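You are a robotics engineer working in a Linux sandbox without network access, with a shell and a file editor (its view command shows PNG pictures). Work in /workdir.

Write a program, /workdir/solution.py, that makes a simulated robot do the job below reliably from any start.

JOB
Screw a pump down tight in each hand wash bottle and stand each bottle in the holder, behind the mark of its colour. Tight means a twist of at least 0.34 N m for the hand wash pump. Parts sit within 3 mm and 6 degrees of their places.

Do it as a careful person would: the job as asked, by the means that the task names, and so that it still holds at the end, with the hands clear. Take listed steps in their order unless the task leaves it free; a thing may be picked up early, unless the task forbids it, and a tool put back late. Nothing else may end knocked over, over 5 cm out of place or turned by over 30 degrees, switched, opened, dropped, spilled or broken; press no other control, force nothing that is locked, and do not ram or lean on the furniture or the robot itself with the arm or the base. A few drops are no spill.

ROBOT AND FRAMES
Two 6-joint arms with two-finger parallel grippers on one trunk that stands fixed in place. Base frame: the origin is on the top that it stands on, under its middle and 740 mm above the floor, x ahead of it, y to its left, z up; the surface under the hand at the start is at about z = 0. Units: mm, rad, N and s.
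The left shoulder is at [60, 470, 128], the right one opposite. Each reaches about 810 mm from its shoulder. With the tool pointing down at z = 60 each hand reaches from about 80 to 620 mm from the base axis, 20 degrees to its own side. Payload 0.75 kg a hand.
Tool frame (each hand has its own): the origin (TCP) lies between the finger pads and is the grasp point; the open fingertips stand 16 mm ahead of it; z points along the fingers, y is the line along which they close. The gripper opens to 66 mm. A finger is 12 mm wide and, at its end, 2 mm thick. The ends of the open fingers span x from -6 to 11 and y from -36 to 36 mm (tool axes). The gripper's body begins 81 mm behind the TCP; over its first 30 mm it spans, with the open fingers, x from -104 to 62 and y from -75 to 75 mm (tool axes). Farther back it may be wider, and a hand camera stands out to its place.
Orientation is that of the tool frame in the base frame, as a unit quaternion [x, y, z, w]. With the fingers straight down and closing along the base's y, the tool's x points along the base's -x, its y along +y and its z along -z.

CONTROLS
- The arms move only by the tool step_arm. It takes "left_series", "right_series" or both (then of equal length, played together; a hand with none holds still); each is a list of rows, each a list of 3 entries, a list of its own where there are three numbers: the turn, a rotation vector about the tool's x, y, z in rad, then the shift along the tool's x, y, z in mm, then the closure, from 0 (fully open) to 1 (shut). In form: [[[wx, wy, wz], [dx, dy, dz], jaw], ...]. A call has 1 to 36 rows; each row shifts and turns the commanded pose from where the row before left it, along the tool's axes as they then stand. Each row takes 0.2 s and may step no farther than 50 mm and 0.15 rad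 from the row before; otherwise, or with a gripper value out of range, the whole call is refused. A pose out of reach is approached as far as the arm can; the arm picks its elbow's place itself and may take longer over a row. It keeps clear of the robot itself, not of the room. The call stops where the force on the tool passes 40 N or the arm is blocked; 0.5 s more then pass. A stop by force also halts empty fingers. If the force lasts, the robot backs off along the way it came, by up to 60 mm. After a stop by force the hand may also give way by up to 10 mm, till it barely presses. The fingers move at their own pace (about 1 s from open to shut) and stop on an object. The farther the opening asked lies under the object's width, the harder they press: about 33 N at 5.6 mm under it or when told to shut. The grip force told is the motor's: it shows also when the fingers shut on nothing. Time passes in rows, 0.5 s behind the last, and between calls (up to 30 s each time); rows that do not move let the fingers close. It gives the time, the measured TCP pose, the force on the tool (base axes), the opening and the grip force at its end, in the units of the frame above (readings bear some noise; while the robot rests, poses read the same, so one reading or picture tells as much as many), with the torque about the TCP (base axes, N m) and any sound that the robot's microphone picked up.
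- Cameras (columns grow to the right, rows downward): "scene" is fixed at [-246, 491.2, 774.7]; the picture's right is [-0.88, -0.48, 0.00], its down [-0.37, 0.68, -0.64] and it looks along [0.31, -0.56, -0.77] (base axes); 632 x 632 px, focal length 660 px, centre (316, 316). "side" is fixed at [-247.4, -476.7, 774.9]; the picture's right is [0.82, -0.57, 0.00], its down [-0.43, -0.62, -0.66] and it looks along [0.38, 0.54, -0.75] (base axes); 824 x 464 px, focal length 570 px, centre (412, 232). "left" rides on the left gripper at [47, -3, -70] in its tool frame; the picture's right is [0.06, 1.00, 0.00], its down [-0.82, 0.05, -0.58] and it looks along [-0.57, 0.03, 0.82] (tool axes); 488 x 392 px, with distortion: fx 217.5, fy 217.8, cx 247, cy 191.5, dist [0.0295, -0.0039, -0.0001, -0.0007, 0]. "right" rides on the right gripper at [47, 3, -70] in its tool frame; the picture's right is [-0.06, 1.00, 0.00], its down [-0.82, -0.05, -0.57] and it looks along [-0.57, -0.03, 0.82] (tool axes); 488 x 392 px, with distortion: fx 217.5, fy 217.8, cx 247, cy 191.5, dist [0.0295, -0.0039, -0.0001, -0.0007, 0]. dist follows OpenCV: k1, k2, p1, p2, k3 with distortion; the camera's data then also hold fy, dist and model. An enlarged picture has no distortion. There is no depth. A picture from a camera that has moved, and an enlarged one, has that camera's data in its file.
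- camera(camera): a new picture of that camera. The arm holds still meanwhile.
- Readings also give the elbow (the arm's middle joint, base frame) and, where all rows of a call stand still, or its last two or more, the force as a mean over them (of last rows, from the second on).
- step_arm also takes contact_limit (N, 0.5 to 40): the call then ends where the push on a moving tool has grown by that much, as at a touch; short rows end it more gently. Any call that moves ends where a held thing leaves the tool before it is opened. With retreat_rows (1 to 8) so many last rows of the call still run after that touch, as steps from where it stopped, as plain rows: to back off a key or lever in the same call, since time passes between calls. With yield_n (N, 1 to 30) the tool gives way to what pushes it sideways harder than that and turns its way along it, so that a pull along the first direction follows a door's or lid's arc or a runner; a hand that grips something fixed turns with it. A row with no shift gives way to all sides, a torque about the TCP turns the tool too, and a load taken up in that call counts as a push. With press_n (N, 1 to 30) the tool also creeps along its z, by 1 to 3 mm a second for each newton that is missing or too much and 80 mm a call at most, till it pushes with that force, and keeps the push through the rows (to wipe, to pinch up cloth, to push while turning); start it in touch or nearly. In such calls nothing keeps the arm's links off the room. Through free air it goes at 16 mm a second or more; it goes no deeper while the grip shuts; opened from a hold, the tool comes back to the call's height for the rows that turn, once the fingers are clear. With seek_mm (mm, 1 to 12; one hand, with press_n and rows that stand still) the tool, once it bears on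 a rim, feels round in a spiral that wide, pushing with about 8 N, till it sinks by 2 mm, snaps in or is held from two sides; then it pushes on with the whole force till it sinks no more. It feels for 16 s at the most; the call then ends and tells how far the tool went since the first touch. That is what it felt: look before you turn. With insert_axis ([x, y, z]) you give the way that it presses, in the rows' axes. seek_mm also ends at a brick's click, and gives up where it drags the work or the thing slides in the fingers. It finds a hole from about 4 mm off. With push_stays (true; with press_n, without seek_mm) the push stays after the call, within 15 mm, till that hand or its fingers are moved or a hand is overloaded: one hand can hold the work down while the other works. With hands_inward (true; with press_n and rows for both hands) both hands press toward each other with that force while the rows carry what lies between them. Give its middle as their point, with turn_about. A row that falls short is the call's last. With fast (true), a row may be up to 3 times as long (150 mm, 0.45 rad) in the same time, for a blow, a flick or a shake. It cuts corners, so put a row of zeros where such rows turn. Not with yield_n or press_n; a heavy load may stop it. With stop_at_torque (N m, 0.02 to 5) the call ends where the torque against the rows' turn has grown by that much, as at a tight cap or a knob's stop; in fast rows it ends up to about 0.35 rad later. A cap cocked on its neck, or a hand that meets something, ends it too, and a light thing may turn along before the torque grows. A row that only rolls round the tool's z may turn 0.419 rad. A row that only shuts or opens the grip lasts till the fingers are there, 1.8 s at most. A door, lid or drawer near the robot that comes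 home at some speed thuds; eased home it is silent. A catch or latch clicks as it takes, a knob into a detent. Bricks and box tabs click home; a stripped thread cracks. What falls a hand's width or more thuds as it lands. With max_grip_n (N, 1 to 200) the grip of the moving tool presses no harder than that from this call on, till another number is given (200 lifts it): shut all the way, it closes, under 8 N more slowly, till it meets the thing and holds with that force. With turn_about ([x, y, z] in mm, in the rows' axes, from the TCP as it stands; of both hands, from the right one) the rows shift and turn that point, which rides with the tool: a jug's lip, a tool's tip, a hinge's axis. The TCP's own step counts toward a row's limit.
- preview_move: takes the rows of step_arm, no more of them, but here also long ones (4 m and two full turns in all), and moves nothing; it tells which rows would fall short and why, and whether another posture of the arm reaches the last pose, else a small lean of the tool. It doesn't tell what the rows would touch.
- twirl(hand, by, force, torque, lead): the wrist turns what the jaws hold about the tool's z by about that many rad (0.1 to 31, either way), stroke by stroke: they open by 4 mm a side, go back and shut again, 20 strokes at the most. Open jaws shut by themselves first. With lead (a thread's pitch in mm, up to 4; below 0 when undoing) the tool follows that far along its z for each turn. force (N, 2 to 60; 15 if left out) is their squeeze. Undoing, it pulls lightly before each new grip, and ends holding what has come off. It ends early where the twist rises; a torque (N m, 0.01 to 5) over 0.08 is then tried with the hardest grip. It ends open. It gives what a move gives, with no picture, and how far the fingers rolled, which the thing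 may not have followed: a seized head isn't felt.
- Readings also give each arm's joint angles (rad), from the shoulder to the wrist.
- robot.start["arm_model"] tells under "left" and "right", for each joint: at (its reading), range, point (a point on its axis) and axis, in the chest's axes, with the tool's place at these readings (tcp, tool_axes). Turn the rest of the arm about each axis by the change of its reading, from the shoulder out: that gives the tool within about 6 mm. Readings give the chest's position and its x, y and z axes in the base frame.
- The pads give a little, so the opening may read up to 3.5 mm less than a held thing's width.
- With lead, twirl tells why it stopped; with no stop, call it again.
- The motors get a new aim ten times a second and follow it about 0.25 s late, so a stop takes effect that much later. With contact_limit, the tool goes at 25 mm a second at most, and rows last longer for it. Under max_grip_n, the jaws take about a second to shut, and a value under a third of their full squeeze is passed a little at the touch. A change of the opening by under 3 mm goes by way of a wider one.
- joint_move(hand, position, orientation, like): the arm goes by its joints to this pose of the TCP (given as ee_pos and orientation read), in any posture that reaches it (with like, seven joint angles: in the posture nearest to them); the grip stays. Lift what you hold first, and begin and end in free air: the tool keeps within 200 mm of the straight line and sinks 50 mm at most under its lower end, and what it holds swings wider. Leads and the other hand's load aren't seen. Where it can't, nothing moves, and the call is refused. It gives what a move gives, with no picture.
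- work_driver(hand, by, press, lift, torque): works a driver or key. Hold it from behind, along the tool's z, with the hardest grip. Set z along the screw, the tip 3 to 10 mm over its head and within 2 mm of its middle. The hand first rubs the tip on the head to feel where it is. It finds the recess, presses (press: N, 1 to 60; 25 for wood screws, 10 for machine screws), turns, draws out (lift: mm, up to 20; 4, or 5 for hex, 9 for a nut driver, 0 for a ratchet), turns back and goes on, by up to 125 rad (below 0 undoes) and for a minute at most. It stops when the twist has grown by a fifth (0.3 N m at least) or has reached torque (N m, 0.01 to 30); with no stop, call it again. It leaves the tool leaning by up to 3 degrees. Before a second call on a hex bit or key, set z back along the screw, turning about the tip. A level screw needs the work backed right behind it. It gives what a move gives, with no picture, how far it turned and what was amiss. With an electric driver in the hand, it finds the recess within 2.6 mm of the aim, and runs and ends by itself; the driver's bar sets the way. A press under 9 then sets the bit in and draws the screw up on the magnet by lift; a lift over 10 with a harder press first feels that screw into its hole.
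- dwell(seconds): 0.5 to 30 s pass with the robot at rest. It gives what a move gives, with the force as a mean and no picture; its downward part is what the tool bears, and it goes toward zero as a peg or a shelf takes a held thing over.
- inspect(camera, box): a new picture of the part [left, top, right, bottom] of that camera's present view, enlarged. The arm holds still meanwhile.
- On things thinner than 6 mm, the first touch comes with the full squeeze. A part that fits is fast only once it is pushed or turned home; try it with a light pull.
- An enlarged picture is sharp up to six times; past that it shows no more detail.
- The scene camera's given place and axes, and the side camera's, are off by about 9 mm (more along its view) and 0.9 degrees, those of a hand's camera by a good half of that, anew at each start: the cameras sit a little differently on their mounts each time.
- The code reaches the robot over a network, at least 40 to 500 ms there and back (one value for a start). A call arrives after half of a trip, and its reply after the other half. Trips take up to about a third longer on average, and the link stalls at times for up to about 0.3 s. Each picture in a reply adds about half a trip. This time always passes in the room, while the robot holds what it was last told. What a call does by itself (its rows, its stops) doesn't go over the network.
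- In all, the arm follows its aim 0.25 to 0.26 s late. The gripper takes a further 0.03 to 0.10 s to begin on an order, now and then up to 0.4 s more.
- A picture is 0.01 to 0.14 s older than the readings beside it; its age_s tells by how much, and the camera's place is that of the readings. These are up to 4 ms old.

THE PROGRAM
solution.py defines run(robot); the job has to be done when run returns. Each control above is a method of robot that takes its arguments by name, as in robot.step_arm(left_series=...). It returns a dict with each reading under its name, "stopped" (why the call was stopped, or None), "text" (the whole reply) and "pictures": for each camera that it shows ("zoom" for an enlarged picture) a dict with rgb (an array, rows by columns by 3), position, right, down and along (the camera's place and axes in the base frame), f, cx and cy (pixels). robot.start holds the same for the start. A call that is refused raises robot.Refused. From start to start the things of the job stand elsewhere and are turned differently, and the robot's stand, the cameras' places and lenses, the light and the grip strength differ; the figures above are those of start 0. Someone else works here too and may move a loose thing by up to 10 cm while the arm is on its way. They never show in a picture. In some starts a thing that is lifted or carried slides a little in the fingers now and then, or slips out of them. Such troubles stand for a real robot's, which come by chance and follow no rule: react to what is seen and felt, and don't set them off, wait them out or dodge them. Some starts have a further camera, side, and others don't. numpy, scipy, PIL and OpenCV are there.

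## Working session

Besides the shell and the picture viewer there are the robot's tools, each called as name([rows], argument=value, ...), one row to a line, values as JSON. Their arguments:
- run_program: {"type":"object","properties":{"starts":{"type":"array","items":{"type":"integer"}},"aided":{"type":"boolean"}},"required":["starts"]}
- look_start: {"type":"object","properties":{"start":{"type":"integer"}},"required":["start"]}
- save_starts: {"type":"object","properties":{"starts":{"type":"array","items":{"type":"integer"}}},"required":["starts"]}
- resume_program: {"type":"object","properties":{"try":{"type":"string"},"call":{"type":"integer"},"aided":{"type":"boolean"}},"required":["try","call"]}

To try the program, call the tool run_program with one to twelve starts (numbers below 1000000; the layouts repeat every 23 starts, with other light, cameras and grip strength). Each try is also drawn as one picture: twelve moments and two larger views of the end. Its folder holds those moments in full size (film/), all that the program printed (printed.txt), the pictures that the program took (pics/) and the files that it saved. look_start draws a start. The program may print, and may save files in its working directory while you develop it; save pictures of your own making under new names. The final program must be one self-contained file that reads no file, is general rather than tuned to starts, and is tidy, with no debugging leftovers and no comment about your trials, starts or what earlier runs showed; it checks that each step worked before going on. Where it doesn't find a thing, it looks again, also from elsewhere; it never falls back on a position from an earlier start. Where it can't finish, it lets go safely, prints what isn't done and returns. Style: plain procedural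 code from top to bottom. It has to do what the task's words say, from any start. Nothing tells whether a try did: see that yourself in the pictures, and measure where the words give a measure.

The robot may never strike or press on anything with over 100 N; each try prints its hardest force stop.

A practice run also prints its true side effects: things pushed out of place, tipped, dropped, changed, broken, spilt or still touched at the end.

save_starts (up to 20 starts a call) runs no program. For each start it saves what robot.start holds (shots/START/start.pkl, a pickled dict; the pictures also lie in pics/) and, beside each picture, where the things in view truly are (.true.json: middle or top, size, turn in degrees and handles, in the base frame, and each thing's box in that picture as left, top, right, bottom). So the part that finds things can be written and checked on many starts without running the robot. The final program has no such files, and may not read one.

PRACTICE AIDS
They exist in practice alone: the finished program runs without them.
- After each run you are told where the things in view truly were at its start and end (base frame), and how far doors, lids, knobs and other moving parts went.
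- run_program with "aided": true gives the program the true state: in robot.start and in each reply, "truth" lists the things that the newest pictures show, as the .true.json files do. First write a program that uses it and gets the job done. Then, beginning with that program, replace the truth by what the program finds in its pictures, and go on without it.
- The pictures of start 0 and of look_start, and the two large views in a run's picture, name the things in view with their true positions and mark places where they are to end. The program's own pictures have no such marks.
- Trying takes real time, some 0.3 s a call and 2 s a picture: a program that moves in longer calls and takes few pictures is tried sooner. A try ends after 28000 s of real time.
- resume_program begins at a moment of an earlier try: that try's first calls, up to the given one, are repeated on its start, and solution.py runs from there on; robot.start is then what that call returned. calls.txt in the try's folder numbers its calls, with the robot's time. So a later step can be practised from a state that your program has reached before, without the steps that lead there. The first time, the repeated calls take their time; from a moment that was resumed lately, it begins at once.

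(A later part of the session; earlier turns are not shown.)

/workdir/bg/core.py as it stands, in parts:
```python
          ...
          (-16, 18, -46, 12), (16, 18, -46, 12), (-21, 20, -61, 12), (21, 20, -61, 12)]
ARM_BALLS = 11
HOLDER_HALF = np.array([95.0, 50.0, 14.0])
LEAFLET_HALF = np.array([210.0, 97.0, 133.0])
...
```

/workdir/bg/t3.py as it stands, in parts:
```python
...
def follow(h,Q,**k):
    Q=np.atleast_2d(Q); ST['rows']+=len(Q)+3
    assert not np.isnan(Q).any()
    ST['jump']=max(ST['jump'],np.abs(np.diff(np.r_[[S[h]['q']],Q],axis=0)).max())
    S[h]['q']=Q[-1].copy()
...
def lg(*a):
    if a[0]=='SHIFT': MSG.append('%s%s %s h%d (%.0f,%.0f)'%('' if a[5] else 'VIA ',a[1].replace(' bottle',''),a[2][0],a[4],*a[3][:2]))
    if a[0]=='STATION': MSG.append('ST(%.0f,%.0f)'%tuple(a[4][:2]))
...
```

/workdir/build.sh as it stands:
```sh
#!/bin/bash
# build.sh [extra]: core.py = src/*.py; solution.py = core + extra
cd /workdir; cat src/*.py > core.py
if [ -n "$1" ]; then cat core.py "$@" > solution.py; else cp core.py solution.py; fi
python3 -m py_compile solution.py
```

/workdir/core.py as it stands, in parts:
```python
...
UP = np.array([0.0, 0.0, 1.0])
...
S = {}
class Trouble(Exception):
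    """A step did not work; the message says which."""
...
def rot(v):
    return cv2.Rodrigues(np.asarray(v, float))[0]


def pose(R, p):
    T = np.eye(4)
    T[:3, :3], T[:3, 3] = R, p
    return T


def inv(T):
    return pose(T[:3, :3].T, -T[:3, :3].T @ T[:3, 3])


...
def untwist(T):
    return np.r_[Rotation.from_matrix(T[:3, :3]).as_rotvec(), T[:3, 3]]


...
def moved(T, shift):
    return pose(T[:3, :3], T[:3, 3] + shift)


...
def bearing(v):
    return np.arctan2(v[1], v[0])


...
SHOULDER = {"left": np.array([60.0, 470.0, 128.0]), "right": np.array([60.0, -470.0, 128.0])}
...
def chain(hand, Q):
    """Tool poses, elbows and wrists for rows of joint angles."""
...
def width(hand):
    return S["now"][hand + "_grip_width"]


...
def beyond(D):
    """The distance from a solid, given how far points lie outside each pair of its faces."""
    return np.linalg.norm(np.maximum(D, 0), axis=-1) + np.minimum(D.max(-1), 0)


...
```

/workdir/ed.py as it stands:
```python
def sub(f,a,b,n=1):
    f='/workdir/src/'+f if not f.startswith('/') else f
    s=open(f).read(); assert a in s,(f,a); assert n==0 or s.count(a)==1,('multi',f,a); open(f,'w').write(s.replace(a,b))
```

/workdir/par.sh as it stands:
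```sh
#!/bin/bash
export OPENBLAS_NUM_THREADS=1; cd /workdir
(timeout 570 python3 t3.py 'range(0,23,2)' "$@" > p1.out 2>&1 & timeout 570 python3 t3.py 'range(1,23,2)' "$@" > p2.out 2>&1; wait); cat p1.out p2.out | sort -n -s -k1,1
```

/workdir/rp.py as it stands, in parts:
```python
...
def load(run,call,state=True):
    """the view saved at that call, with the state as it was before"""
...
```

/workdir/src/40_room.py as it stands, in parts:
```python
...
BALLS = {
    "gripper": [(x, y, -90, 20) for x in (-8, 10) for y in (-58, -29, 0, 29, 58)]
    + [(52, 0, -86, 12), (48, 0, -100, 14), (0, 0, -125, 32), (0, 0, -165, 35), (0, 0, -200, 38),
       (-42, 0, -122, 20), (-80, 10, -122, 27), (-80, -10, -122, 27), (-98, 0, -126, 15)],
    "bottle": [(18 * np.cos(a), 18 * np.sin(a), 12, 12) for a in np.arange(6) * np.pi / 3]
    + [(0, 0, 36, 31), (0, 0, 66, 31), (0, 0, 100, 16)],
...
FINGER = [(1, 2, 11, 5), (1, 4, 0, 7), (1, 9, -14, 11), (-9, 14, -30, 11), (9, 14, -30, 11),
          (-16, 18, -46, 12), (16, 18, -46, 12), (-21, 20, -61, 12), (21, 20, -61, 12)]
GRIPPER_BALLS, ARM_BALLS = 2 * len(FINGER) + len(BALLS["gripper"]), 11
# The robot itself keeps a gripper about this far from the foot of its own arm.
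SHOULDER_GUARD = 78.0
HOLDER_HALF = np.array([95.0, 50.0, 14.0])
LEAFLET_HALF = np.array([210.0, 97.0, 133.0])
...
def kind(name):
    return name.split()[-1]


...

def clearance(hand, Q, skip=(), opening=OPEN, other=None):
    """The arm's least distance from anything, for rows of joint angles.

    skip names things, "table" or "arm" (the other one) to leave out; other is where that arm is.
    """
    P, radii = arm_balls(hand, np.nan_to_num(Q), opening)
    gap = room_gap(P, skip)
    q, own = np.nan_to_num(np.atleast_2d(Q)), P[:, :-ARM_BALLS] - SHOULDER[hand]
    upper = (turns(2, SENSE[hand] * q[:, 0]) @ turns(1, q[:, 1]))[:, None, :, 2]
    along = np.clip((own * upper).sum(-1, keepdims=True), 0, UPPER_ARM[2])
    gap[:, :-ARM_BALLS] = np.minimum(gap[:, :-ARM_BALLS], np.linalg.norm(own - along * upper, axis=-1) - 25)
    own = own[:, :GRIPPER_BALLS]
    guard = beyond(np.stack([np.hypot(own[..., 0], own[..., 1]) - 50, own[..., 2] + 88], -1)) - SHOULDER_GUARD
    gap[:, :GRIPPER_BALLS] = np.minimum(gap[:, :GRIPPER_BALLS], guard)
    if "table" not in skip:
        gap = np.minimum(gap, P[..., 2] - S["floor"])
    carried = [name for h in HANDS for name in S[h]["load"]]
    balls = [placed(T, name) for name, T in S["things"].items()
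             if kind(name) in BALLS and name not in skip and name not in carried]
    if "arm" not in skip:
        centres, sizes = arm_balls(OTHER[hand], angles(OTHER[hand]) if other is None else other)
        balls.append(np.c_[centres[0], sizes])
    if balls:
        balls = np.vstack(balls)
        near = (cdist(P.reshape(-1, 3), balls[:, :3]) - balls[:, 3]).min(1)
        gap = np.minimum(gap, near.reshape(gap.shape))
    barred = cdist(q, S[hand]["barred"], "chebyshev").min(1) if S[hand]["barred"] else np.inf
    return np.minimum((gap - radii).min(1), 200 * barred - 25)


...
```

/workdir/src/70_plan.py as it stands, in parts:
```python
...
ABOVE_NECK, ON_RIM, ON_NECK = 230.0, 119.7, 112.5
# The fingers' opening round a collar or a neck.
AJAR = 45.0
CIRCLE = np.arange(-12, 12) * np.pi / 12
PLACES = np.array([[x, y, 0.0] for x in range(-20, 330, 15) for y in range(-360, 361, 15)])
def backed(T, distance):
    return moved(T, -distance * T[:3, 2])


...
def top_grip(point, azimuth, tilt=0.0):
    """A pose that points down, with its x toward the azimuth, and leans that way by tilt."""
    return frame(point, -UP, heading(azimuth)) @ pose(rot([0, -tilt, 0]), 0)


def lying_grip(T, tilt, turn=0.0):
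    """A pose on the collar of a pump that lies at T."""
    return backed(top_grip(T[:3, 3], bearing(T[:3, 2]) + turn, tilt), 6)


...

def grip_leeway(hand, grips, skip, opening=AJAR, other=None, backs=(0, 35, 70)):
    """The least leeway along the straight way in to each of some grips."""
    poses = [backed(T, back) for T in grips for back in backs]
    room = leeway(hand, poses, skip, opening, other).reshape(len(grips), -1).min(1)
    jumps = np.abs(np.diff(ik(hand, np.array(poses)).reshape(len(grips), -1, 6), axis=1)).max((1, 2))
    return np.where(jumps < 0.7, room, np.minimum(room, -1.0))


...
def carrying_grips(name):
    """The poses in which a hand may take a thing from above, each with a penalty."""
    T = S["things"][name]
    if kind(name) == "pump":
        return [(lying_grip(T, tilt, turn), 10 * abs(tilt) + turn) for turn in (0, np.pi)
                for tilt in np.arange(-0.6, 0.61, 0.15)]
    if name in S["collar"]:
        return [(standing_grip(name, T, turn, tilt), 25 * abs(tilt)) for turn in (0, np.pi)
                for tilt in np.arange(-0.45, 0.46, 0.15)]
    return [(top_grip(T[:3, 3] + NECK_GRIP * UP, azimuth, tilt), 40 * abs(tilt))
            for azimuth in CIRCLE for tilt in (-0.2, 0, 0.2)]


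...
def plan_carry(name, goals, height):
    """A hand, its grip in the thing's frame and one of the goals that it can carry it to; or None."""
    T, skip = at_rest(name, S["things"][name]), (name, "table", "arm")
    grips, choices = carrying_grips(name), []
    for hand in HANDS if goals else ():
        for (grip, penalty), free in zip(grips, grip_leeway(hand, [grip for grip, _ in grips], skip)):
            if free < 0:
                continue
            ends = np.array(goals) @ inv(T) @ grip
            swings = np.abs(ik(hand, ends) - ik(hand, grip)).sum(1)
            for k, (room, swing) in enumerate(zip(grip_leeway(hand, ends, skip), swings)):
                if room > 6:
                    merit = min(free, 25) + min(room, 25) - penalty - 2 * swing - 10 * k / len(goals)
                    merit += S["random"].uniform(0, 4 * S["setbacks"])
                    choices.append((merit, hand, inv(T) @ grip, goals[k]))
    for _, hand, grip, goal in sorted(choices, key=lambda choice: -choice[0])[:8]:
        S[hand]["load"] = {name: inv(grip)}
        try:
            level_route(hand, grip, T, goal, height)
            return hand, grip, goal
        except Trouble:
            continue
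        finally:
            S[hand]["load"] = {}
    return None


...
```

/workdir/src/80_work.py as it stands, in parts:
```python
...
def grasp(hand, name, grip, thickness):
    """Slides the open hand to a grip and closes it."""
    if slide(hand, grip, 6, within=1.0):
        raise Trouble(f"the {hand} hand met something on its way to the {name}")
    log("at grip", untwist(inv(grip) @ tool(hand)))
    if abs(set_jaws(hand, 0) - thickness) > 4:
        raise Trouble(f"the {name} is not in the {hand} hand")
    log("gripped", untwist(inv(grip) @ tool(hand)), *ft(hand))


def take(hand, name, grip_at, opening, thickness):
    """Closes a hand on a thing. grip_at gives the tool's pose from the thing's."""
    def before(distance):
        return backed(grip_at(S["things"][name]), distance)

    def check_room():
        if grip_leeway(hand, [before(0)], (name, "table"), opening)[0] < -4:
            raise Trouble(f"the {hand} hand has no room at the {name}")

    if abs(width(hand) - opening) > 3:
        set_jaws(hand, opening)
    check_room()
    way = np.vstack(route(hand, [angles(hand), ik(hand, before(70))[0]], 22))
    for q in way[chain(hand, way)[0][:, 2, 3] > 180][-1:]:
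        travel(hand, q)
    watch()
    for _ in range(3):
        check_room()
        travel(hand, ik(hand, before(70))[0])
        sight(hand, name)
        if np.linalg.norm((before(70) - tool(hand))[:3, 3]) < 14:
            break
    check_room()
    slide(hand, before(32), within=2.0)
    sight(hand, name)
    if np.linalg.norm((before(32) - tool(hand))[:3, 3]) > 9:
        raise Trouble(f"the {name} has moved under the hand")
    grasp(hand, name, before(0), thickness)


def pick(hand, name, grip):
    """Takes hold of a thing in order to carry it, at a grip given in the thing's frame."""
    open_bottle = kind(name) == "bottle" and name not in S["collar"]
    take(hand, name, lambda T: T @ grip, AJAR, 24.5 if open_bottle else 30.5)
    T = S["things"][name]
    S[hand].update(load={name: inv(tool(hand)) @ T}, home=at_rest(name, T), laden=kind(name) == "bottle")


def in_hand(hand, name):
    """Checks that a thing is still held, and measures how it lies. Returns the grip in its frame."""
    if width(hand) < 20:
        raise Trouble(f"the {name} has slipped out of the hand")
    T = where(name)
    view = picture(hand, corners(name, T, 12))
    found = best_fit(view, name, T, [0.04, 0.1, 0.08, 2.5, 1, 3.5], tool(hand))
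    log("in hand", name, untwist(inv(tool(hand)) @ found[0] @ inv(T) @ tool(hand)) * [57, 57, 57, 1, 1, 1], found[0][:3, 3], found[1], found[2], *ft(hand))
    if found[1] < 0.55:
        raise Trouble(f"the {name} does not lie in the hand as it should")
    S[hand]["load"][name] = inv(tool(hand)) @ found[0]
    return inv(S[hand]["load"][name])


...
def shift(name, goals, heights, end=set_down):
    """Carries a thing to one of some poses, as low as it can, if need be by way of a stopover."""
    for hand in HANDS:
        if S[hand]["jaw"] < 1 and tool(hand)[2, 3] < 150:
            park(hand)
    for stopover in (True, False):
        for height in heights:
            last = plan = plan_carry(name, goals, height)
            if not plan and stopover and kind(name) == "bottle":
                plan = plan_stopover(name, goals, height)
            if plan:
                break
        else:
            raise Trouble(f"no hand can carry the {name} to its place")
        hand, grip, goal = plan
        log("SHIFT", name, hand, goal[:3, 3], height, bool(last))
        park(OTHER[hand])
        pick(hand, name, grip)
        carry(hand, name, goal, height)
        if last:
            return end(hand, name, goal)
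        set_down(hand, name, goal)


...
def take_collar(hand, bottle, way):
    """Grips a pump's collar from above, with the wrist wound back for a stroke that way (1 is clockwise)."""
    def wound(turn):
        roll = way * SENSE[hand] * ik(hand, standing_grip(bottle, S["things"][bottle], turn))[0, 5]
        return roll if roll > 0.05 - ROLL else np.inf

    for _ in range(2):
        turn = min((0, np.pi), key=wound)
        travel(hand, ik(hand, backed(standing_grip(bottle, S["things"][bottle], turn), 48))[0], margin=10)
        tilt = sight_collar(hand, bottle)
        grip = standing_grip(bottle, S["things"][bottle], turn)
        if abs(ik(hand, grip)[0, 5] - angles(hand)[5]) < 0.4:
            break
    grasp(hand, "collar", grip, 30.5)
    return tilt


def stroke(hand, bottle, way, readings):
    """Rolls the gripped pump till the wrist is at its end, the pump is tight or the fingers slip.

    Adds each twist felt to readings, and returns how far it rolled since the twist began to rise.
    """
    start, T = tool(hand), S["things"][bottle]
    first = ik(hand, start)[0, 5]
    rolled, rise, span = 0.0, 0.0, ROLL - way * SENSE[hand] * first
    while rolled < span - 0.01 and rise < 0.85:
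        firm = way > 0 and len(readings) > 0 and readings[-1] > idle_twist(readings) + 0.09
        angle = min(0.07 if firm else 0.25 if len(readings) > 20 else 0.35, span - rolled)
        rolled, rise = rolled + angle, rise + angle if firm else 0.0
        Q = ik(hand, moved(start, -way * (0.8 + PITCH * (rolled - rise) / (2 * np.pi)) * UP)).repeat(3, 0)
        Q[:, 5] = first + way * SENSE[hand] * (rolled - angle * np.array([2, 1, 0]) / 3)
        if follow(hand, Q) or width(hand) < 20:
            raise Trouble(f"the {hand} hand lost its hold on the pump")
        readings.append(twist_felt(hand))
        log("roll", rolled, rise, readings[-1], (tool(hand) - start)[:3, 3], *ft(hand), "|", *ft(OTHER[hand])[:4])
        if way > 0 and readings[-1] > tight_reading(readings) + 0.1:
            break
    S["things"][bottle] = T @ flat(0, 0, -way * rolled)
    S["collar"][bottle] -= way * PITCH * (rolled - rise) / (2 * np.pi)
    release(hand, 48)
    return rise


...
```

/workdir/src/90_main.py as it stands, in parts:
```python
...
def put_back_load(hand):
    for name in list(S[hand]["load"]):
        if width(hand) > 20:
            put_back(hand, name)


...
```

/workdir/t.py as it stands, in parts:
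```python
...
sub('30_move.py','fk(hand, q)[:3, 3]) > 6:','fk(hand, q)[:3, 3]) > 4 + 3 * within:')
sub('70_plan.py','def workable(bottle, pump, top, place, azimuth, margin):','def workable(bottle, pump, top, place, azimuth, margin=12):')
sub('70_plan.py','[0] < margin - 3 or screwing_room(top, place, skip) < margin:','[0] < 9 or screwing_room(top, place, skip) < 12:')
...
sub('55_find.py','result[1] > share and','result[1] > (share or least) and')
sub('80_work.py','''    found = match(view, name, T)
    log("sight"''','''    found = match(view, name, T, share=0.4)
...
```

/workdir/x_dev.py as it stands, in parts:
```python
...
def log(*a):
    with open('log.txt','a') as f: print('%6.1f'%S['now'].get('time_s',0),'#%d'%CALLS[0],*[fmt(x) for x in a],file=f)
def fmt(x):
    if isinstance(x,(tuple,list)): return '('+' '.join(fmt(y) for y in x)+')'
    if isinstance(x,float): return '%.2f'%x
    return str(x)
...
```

View /workdir/v/g.png

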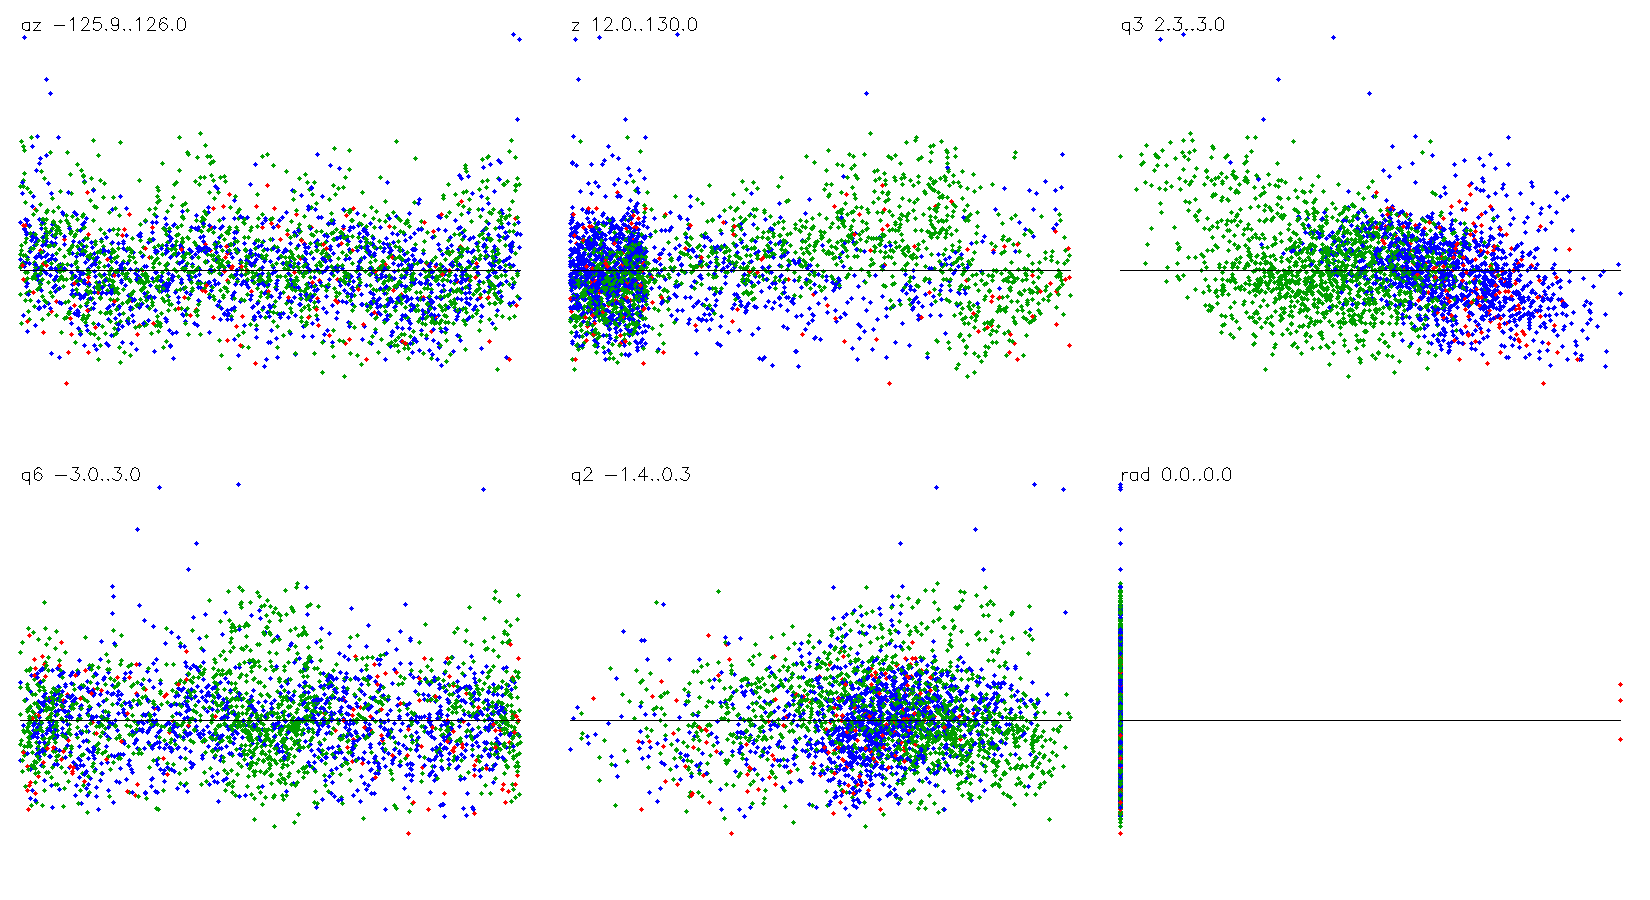

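```bash
cd /workdir && cat > a.py <<'E'
from dev import *
B,OK=pickle.load(open('guard.pkl','rb'))
TB=np.array([b[0] for b in B]); O=np.array([b[1] for b in B],float)
def model(v,TT,O,soft=0):
    # fingers: box; body: box ; rear: box -> sampled edges
    R,top,m=v[:3]; pts=[]
    for i,(x0,x1,y,z0,z1) in enumerate(v[3:].reshape(-1,5)):
        yy=y+(O/2 if i==0 else 0*O)
        for x in np.linspace(x0,x1,3):
            for z in np.linspace(z0,z1,5):
                for s in (-1,0,1): 
                    if s or x in (x0,x1): pts.append(np.c_[np.full(len(O),x),s*yy,np.full(len(O),z)])
    C=np.stack(pts,1); P=np.einsum('nij,nkj->nki',TT[:,:3,:3],C)+TT[:,None,:3,3]
    D=beyond(np.stack([np.hypot(P[...,0],P[...,1])-R,P[...,2]-top],-1))-m
    if soft: mm=D.min(1,keepdims=True); return mm[:,0]-soft*np.log(np.exp(-(D-mm)/soft).sum(1))
    return D.min(1),D.argmin(1)//40
if __name__=='__main__':
  rnd=np.random.default_rng(int(sys.argv[1]))
  for t in range(4):
    v=np.r_[104,80,10, -30,30,30,16,-70, -30,60,75,-80,-110, -104,30,40,-100,-150]+rnd.normal(0,6,18)*(t>0)
    for soft in (2,.3): v=least_squares(lambda v:model(v,TB[::3],O[::3],soft),v,loss='soft_l1',f_scale=2,max_nfev=25).x
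    d,w=model(v,TB,O); print('err %.2f'%np.abs(d).mean(),np.percentile(d,[0,1,10,50,90,99,100]),v[:3],np.bincount(w));print(v[3:].reshape(-1,5),flush=True)
E
export OPENBLAS_NUM_THREADS=1; (python3 a.py 0 > p1.out & python3 a.py 1 > p2.out; wait); cat p1.out p2.out
```

```text
err 5.96 [-31.26 -18.14  -8.51   0.39   9.36  29.74  55.08] [ 465.33  453.38 -348.19] [1152  908  771]
[[ -22.01   22.76   19.96  -38.96 -142.92]
 [   7.2    -3.88   22.97  -87.98    2.51]
 [ -51.28   15.73  -66.68  -89.93  -89.93]]
err 5.42 [-22.12 -14.26  -8.01   0.23   8.85  20.87  47.66] [ 3338.81  3327.79 -3224.75] [1485  953  393]
[[  -9.32   12.26    9.2     1.15  -57.25]
 [ -24.5    18.41   70.79  -80.32  -92.9 ]
 [ -91.45   48.88   21.99  -86.31 -141.82]]
err 5.39 [-20.8  -14.22  -8.07   0.38   8.74  20.9   48.71] [ 3019.85  3010.12 -2904.47] [1545  910  376]
[[ -10.25   12.04    9.55   -2.08  -67.01]
 [ -22.83   17.61   70.5   -84.2   -89.27]
 [ -89.25   47.37   21.19  -90.27 -143.03]]
err 5.42 [-21.   -14.34  -8.14   0.29   8.74  20.7   48.75] [ 1599.81  1589.79 -1484.57] [1528  949  354]
[[ -10.22   12.      9.32   -1.47  -76.71]
 [ -23.23   18.58   69.83  -82.95  -92.18]
 [ -94.41   49.87   18.2   -90.85 -148.81]]
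err 5.96 [-31.26 -18.14  -8.51   0.39   9.36  29.74  55.08] [ 465.33  453.38 -348.19] [1152  908  771]
[[ -22.01   22.76   19.96  -38.96 -142.92]
 [   7.2    -3.88   22.97  -87.98    2.51]
 [ -51.28   15.73  -66.68  -89.93  -89.93]]
err 5.40 [-21.99 -14.26  -7.84   0.53   8.89  20.84  48.59] [ 764.39  754.77 -649.36] [1542  892  397]
[[  -9.78   12.      9.67   -1.38  -79.09]
 [ -23.69   17.41   71.3   -84.91  -84.91]
 [ -91.1    46.74   21.95  -88.85 -128.15]]
err 5.42 [-22.5  -14.16  -8.03   0.29   8.84  21.15  47.97] [ 1813.28  1802.31 -1699.08] [1488  945  398]
[[  -9.29   12.15    9.19    1.    -57.27]
 [ -23.16   18.2    70.57  -94.91  -80.48]
 [ -92.03   47.95   22.62  -86.34 -126.59]]
err 5.41 [-21.   -14.38  -7.92   0.41   8.85  20.85  48.32] [ 902.03  892.08 -786.56] [1537  950  344]
[[  -9.5    11.9     9.21   -1.58  -78.89]
 [ -27.62   18.06   70.24  -84.81  -84.5 ]
 [ -93.86   48.55   18.59  -91.8  -169.39]]
```

```bash
cd /workdir && cat > a.py <<'E'
from ed import sub
sub('40_room.py','''    own = own[:, :GRIPPER_BALLS]
    guard = beyond(np.stack([np.hypot(own[..., 0], own[..., 1]) - 50, own[..., 2] + 88], -1)) - SHOULDER_GUARD
    gap[:, :GRIPPER_BALLS] = np.minimum(gap[:, :GRIPPER_BALLS], guard)
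''','')
sub('40_room.py','''GRIPPER_BALLS, ARM_BALLS = 2 * len(FINGER) + len(BALLS["gripper"]), 11
# The robot itself keeps a gripper about this far from the foot of its own arm.
SHOULDER_GUARD = 78.0
''','''ARM_BALLS = 11
''')
sub('40_room.py','''    barred = cdist(q, S[hand]["barred"], "chebyshev").min(1) if S[hand]["barred"] else np.inf
    return np.minimum((gap - radii).min(1), 200 * barred - 25)
''','''    return np.minimum((gap - radii).min(1), guard_gap(hand, q, opening))
''')
sub('40_room.py','''def clearance(hand''','''def guard_gap(hand, Q, opening):
    """How far a gripper is from the drum round its arm's foot, and from other poses, that the robot bars."""
    half = ([(x, opening / 2 + 10, z) for x in (-10, 12) for z in (0, -35, -70)] + [(-24, 70, -86), (18, 70, -86)]
            + [(x, y, z) for x in (-92, 48) for y in (0, 21) for z in (-90, -135)])
    T = chain(hand, Q - S[hand]["offset"])[0]
    P = np.r_[half, np.multiply(half, [1, -1, 1])] @ T[:, :3, :3].transpose(0, 2, 1) + T[:, None, :3, 3]
    out = np.linalg.norm((P - SHOULDER[hand])[..., :2], axis=-1)
    gap = beyond(np.stack([out - 114, P[..., 2] - 104], -1)).min(1)
    for q in S[hand]["barred"]:
        gap = np.minimum(gap, 200 * np.abs(Q - q).max(1) - 25)
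    return gap


def clearance(hand''')
sub('70_plan.py','''def lying_grip(T, tilt, turn=0.0):
    """A pose on the collar of a pump that lies at T."""
    return backed(top_grip(T[:3, 3], bearing(T[:3, 2]) + turn, tilt), 6)
''','''def lying_grip(T, tilt, turn=0.0, cant=0.0, along=0.0):
    """A pose on a pump that lies at T, that far along from its collar. cant leans it across the pump."""
    grip = top_grip(T[:3, 3] + along * T[:3, 2], bearing(T[:3, 2]) + turn, tilt) @ pose(rot([cant, 0, 0]), 0)
    return backed(grip, 6 + 12 * abs(cant))


def jaws_for(name, grip):
    """The opening on the way to a grip, given in the thing's frame, and the thickness that is gripped."""
    if kind(name) == "pump" and grip[2, 3] < TUBE_GRIP / 2:
        return 20.0, 4.0
    return AJAR, 24.5 if kind(name) == "bottle" and name not in S["collar"] else COLLAR
''')
sub('70_plan.py','''# The fingers' opening round a collar or a neck.
AJAR = 45.0
''','''# A collar's thickness, the fingers' opening round it or a neck, and where a pump is taken by its tube.
COLLAR, AJAR, TUBE_GRIP = 30.5, 45.0, -72.0
''')
sub('70_plan.py','''        return [(lying_grip(T, tilt, turn), 10 * abs(tilt) + turn) for turn in (0, np.pi)
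                for tilt in np.arange(-0.6, 0.61, 0.15)]
''','''        return [(lying_grip(T, tilt, turn, cant, along), 10 * abs(tilt) + turn + 16 * abs(cant) - 0.06 * along)
                for turn, along in ((0, 0), (np.pi, 0), (np.pi, TUBE_GRIP)) for cant in (-0.25, 0, 0.25)
                for tilt in np.arange(-0.6, 0.61, 0.2)]
''')
sub('70_plan.py','''        for (grip, penalty), free in zip(grips, grip_leeway(hand, [grip for grip, _ in grips], skip)):
            if free < 0:
                continue
''','''        for grip, penalty in grips:
            free = grip_leeway(hand, [grip], skip, jaws_for(name, inv(T) @ grip)[0])[0]
            if free < 0:
                continue
''')
sub('80_work.py','''    open_bottle = kind(name) == "bottle" and name not in S["collar"]
    take(hand, name, lambda T: T @ grip, AJAR, 24.5 if open_bottle else 30.5)
''','''    take(hand, name, lambda T: T @ grip, *jaws_for(name, grip))
''')
sub('80_work.py','''    log("gripped",''','''    S[hand]["held width"] = width(hand)
    log("gripped",''')
sub('80_work.py','''def take(hand, name''','''def holding(hand):
    """Whether the fingers are still as far apart as when they gripped."""
    return S[hand]["jaw"] == 1 and width(hand) > 0.7 * S[hand]["held width"] - 0.5


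def take(hand, name''')
sub('80_work.py','''    if width(hand) < 20:
        raise Trouble(f"the {name} has slipped''','''    if not holding(hand):
        raise Trouble(f"the {name} has slipped''')
sub('80_work.py','follow(hand, Q) or width(hand) < 20:','follow(hand, Q) or not holding(hand):')
sub('80_work.py','grasp(hand, "collar", grip, 30.5)','grasp(hand, "collar", grip, COLLAR)')
sub('90_main.py','if width(hand) > 20:','if holding(hand):')
sub('/workdir/t3.py',"'%s%s %s h%d (%.0f,%.0f)'%('' if a[5] else 'VIA ',a[1].replace(' bottle',''),a[2][0],a[4],*a[3][:2])","'%s%s %s h%d (%.0f,%.0f)'%('' if a[5] else 'VIA ',a[1].replace(' bottle',''),a[2][0],a[4],*a[3][:2])+(' [z%.0f g%.0f]'%(a[6][2,3],grip_leeway(a[2],[S['things'][a[1]]@a[6]],(a[1],'table','arm'),jaws_for(a[1],a[6])[0])[0]) if 'pump' in a[1] else '')")
sub('80_work.py','height, bool(last))','height, bool(last), grip)')
sub('/workdir/x_dev.py',"    if isinstance(x,float)","    if isinstance(x,np.ndarray) and x.shape==(4,4): return str(untwist(x))\n    if isinstance(x,float)")
E
python3 a.py && ./build.sh && ./par.sh 0
```

```text
0 ST(265,-240) | blue r h8 (265,-240) | second pump l h8 (55,240) [z-2 g32] | ST(130,180) | purple l h8 (130,180) | blue r h41 (187,12) | purple r h41 (210,-81) jump 0.13 sim 555s cpu 23s
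1 first pump r h8 (190,-255) [z-1 g30] | ST(190,-135) | blue r h8 (190,-135) | second pump l h8 (220,345) [z0 g25] | ST(40,210) | purple l h8 (40,210) | blue r h41 (226,42) | purple l h41 (220,137) jump 0.14 sim 568s cpu 30s
2 ST(55,-135) | blue r h8 (55,-135) | second pump l h8 (265,300) [z-1 g35] | ST(40,240) | purple l h8 (40,240) | blue r h41 (185,94) | purple l h41 (193,-1) jump 0.14 sim 530s cpu 24s
3 first pump r h8 (250,-315) [z0 g29] | ST(205,-195) | blue r h8 (205,-195) | second pump l h8 (220,255) [z0 g48] | ST(40,210) | purple l h8 (40,210) | blue r h41 (207,88) | purple l h41 (217,-7) jump 0.14 sim 573s cpu 36s
4 ST(143,-130) | second pump l h8 (-5,255) [z-72 g19] | ST(250,210) | purple l h8 (250,210) | blue l h41 (143,128) | purple l h41 (159,34) jump 0.13 sim 469s cpu 17s
5 first pump r h8 (235,-300) [z0 g32] | ST(40,-255) | blue r h8 (40,-255) | ST(130,150) | purple l h8 (130,150) | blue r h41 (213,-90) | purple l h41 (139,-31) jump 0.14 sim 547s cpu 26s
6 first pump r h8 (190,-300) [z-74 g27] | ST(-5,-240) | blue r h8 (-5,-240) | ST(190,165) | purple l h8 (190,165) | blue r h41 (178,-20) | purple l h41 (160,-114) jump 0.13 sim 527s cpu 21s
7 first pump r h8 (310,-150) [z0 g56] | ST(100,-60) | blue l h8 (100,-60) | second pump l h8 (250,360) [z-2 g23] | ST(70,165) | purple l h8 (70,165) | blue l h41 (224,193) | purple l h41 (228,98) jump 0.14 sim 530s cpu 34s
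8 first pump r h8 (205,-315) [z0 g26] | ST(40,-240) | blue r h8 (40,-240) | second pump l h8 (235,285) [z0 g26] | ST(100,165) | purple l h8 (100,165) | blue r h41 (187,-10) | [m7] | purple r h41 (192,-105) jump 0.14 sim 557s cpu 34s
9 ST(-20,-240) | blue r h8 (-20,-240) | second pump l h8 (235,285) [z0 g29] | ST(67,181) | blue r h41 (133,8) | purple l h41 (173,-79) jump 0.13 sim 477s cpu 20s
10 first pump r h8 (280,-300) [z-2 g25] | ST(160,-225) | blue r h8 (160,-225) | second pump l h8 (205,315) [z0 g27] | ST(40,240) | purple l h8 (40,240) | blue r h41 (184,71) | purple l h41 (197,-23) jump 0.13 sim 570s cpu 31s
11 first pump r h8 (190,-300) [z-73 g31] | ST(40,-210) | blue r h8 (40,-210) | second pump l h8 (205,270) [z0 g34] | ST(145,135) | purple l h8 (145,135) | blue r h41 (212,-133) | purple l h41 (187,-42) jump 0.14 sim 555s cpu 30s
12 ST(71,-144) | second pump l h8 (280,330) [z-1 g32] | ST(17,196) | blue l h41 (243,125) | FAIL a pose is out of the left arm's reach @shift>carry>bring>slide jump 0.14 sim 413s cpu 18s
13 ST(220,-165) | blue r h8 (220,-165) | second pump l h8 (280,330) [z0 g25] | ST(70,255) | purple l h8 (70,255) | blue r h41 (198,113) | purple l h41 (216,19) jump 0.14 sim 526s cpu 23s
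14 ST(235,-255) | blue r h8 (235,-255) | second pump l h8 (295,360) [z-1 g47] | ST(55,180) | purple l h8 (55,180) | blue r h41 (235,87) | purple l h41 (231,-8) jump 0.14 sim 509s cpu 22s
15 ST(235,-255) | blue r h8 (235,-255) | second pump l h8 (205,315) [z0 g14] | ST(40,240) | purple l h8 (40,240) | VIA blue r h41 (295,-15) | blue l h41 (205,112) | purple l h41 (193,18) jump 0.14 sim 575s cpu 22s
16 first pump r h8 (280,-210) [z0 g59] | ST(115,-165) | blue r h8 (115,-165) | ST(55,180) | purple l h8 (55,180) | blue r h41 (249,89) | purple l h41 (239,-6) jump 0.14 sim 516s cpu 18s
17 ST(34,-206) | second pump l h8 (280,330) [z-1 g30] | ST(55,195) | purple l h8 (55,195) | blue r h41 (211,76) | purple l h41 (226,-18) jump 0.13 sim 475s cpu 17s
18 ST(280,-105) | blue r h8 (280,-105) | second pump l h8 (295,360) [z-74 g19] | ST(220,240) | purple l h8 (220,240) | blue r h41 (162,59) | purple l h41 (164,-36) jump 0.14 sim 517s cpu 20s
19 first pump r h8 (250,-270) [z-2 g25] | ST(100,-225) | blue r h8 (100,-225) | second pump l h8 (25,270) [z0 g13] | ST(130,255) | purple l h8 (130,255) | blue r h41 (206,63) | purple l h41 (194,-31) jump 0.14 sim 555s cpu 27s
20 ST(115,-150) | blue r h8 (115,-150) | second pump l h8 (235,330) [z-5 g25] | ST(40,225) | purple l h8 (40,225) | blue r h41 (205,114) | purple l h41 (240,26) jump 0.13 sim 506s cpu 27s
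21 first pump r h8 (265,-285) [z-0 g28] | ST(40,-195) | blue r h8 (40,-195) | second pump l h8 (190,285) [z0 g33] | ST(55,195) | purple l h8 (55,195) | blue r h41 (210,65) | purple l h41 (222,-29) jump 0.14 sim 561s cpu 36s
22 ST(190,-165) | blue r h8 (190,-165) | second pump l h8 (265,345) [z-2 g32] | ST(40,240) | purple l h8 (40,240) | blue r h41 (202,107) | purple l h41 (181,14) jump 0.14 sim 505s cpu 19s
```

```bash
cd /workdir && cat > a.py <<'E'
from ed import sub
sub('70_plan.py','''other=None, backs=(0, 35, 70)):
    """The least leeway along the straight way in to each of some grips."""
    poses = [backed(T, back) for T in grips for back in backs]
''','''other=None, backs=(0, 35, 70), lifts=()):
    """The least leeway along the straight way in to each of some grips, and at some heights over it."""
    poses = [P for T in grips for P in [moved(T, lift * UP) for lift in lifts] + [backed(T, back) for back in backs]]
''')
sub('70_plan.py','''skip, jaws_for(name, inv(T) @ grip)[0])[0]''','''skip, jaws_for(name, inv(T) @ grip)[0], lifts=[height])[0]''')
sub('70_plan.py','''zip(grip_leeway(hand, ends, skip), swings)''','''zip(grip_leeway(hand, ends, skip, lifts=[height]), swings)''')
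E
python3 a.py && ./build.sh && ./par.sh 1 j | cut -c1-330
```

```text
0 <purple bottle 55 139> | ST(265,-240) | blue r h8 (265,-240) | second pump l h8 (235,285) [z-2 g32] | ST(55,180) | purple l h8 (55,180) | blue r h41 (187,12) | purple r h41 (210,-81) jump 0.14 sim 556s cpu 23s
1 <holder 245 128> | first pump r h8 (190,-255) [z-1 g30] | ST(160,-90) | blue r h8 (160,-90) | second pump l h8 (-5,300) [z0 g25] | ST(55,240) | purple l h8 (55,240) | blue r h41 (242,80) | purple l h41 (235,175) jump 0.14 sim 585s cpu 29s
2 <second pump 149 250> | ST(55,-135) | blue r h8 (55,-135) | second pump l h8 (235,285) [z0 g52] | ST(40,240) | purple l h8 (40,240) | blue r h41 (185,94) | purple l h41 (193,-1) jump 0.14 sim 524s cpu 24s
3 <purple bottle 72 117> | first pump r h8 (130,-240) [z0 g29] | ST(205,-195) | blue r h8 (205,-195) | second pump l h8 (265,255) [z0 g48] | ST(55,210) | purple l h8 (55,210) | blue r h41 (207,88) | purple l h41 (217,-7) jump 0.13 sim 582s cpu 33s
4 <second pump 21 251> | ST(143,-130) | ST(250,210) | purple l h8 (250,210) | blue r h41 (143,128) | purple l h41 (159,34) jump 0.13 sim 479s cpu 14s
5 <first pump 135 -325> | first pump r h8 (250,-315) [z-73 g26] | ST(40,-255) | blue r h8 (40,-255) | ST(130,150) | purple l h8 (130,150) | blue r h41 (213,-90) | purple l h41 (139,-31) jump 0.14 sim 533s cpu 24s
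6 <first pump 75 -251> | ST(265,-225) | blue r h8 (265,-225) | ST(190,165) | purple l h8 (190,165) | blue r h41 (178,-20) | purple l h41 (160,-114) jump 0.14 sim 492s cpu 15s
7 <blue bottle -22 121> | ST(295,-30) | blue l h8 (295,-30) | second pump l h8 (250,360) [z-2 g23] | ST(65,215) | blue l h41 (224,193) | purple l h41 (228,98) jump 0.14 sim 452s cpu 18s
8 <purple bottle 204 119> | first pump r h8 (205,-315) [z0 g26] | ST(40,-240) | blue r h8 (40,-240) | [m16] | second pump l h8 (175,255) [z0 g26] | ST(220,180) | purple l h8 (220,180) | blue r h41 (187,-10) | purple l h41 (192,-105) jump 0.14 sim 582s cpu 35s
9 <second pump 235 322> | ST(-20,-240) | blue r h8 (-20,-240) | second pump l h8 (250,315) [z0 g58] | ST(67,181) | blue r h41 (133,8) | purple l h41 (173,-79) jump 0.14 sim 502s cpu 22s
10 <second pump 157 186> | first pump r h8 (280,-300) [z-2 g25] | ST(160,-225) | blue r h8 (160,-225) | second pump l h8 (205,315) [z0 g29] | ST(40,240) | purple l h8 (40,240) | blue r h41 (184,71) | purple l h41 (197,-23) jump 0.14 sim 567s cpu 35s
11 <purple bottle 167 179> | first pump r h8 (235,-300) [z-73 g31] | ST(40,-210) | blue r h8 (40,-210) | second pump l h8 (295,315) [z-2 g41] | ST(167,179) | blue r h41 (212,-133) | purple l h41 (187,-42) jump 0.14 sim 523s cpu 30s
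12 <second pump 84 337> | ST(71,-144) | second pump l h8 (190,285) [z-73 g23] | ST(17,196) | blue l h41 (243,125) | purple l h41 (216,34) jump 0.14 sim 458s cpu 18s
13 <blue bottle 14 -112> | ST(220,-165) | blue r h8 (220,-165) | second pump l h8 (280,330) [z0 g25] | ST(70,255) | purple l h8 (70,255) | blue r h41 (198,113) | purple l h41 (216,19) jump 0.13 sim 523s cpu 24s
14 <first pump 125 -216> | first pump r h8 (250,-270) [z0 g23] | ST(115,-165) | blue r h8 (115,-165) | second pump l h8 (250,270) [z-1 g47] | ST(55,180) | purple l h8 (55,180) | blue r h41 (235,87) | purple l h41 (231,-8) jump 0.14 sim 556s cpu 37s
15 <first pump 82 -217> | first pump r h8 (85,-240) [z0 g24] | ST(40,-135) | blue r h8 (40,-135) | second pump l h8 (235,285) [z0 g14] | ST(40,240) | purple l h8 (40,240) | blue l h41 (205,112) | purple l h41 (193,18) jump 0.14 sim 536s cpu 32s
16 <second pump 83 339> | first pump r h8 (250,-225) [z0 g59] | ST(115,-165) | blue r h8 (115,-165) | second pump l h8 (265,345) [z-72 g7] | ST(68,179) | blue r h41 (249,89) | purple l h41 (239,-6) jump 0.13 sim 491s cpu 27s
17 <holder 301 14> | ST(34,-206) | second pump l h8 (265,345) [z-1 g30] | ST(92,151) | blue r h41 (300,62) | purple l h41 (314,-32) jump 0.13 sim 465s cpu 19s
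18 ST(280,-105) | blue r h8 (280,-105) | second pump l h8 (310,345) [z-74 g19] | ST(220,240) | purple l h8 (220,240) | blue r h41 (162,59) | purple l h41 (164,-36) jump 0.14 sim 517s cpu 23s
19 <purple bottle 165 187> | first pump r h8 (235,-300) [z-2 g25] | ST(100,-225) | blue r h8 (100,-225) | second pump l h8 (25,270) [z0 g13] | ST(115,240) | purple l h8 (115,240) | blue r h41 (206,63) | purple l h41 (194,-31) jump 0.14 sim 560s cpu 30s
20 ST(115,-150) | blue r h8 (115,-150) | second pump l h8 (220,300) [z-3 g19] | ST(40,225) | purple l h8 (40,225) | blue r h41 (205,114) | purple l h41 (240,26) jump 0.13 sim 523s cpu 24s
21 <blue bottle 45 -162> | first pump r h8 (250,-270) [z-0 g28] | ST(40,-195) | blue r h8 (40,-195) | second pump l h8 (205,270) [z0 g33] | ST(55,195) | purple l h8 (55,195) | blue r h41 (210,65) | purple l h41 (222,-29) jump 0.14 sim 590s cpu 39s
22 <holder 106 10> | ST(190,-135) | blue r h8 (190,-135) | second pump l h8 (295,315) [z-2 g32] | ST(130,255) | purple l h8 (130,255) | blue r h41 (123,55) | purple l h41 (101,-37) jump 0.13 sim 504s cpu 23s
```

```bash
cd /workdir && ./build.sh x_dev.py
```

```text
(no output)
```

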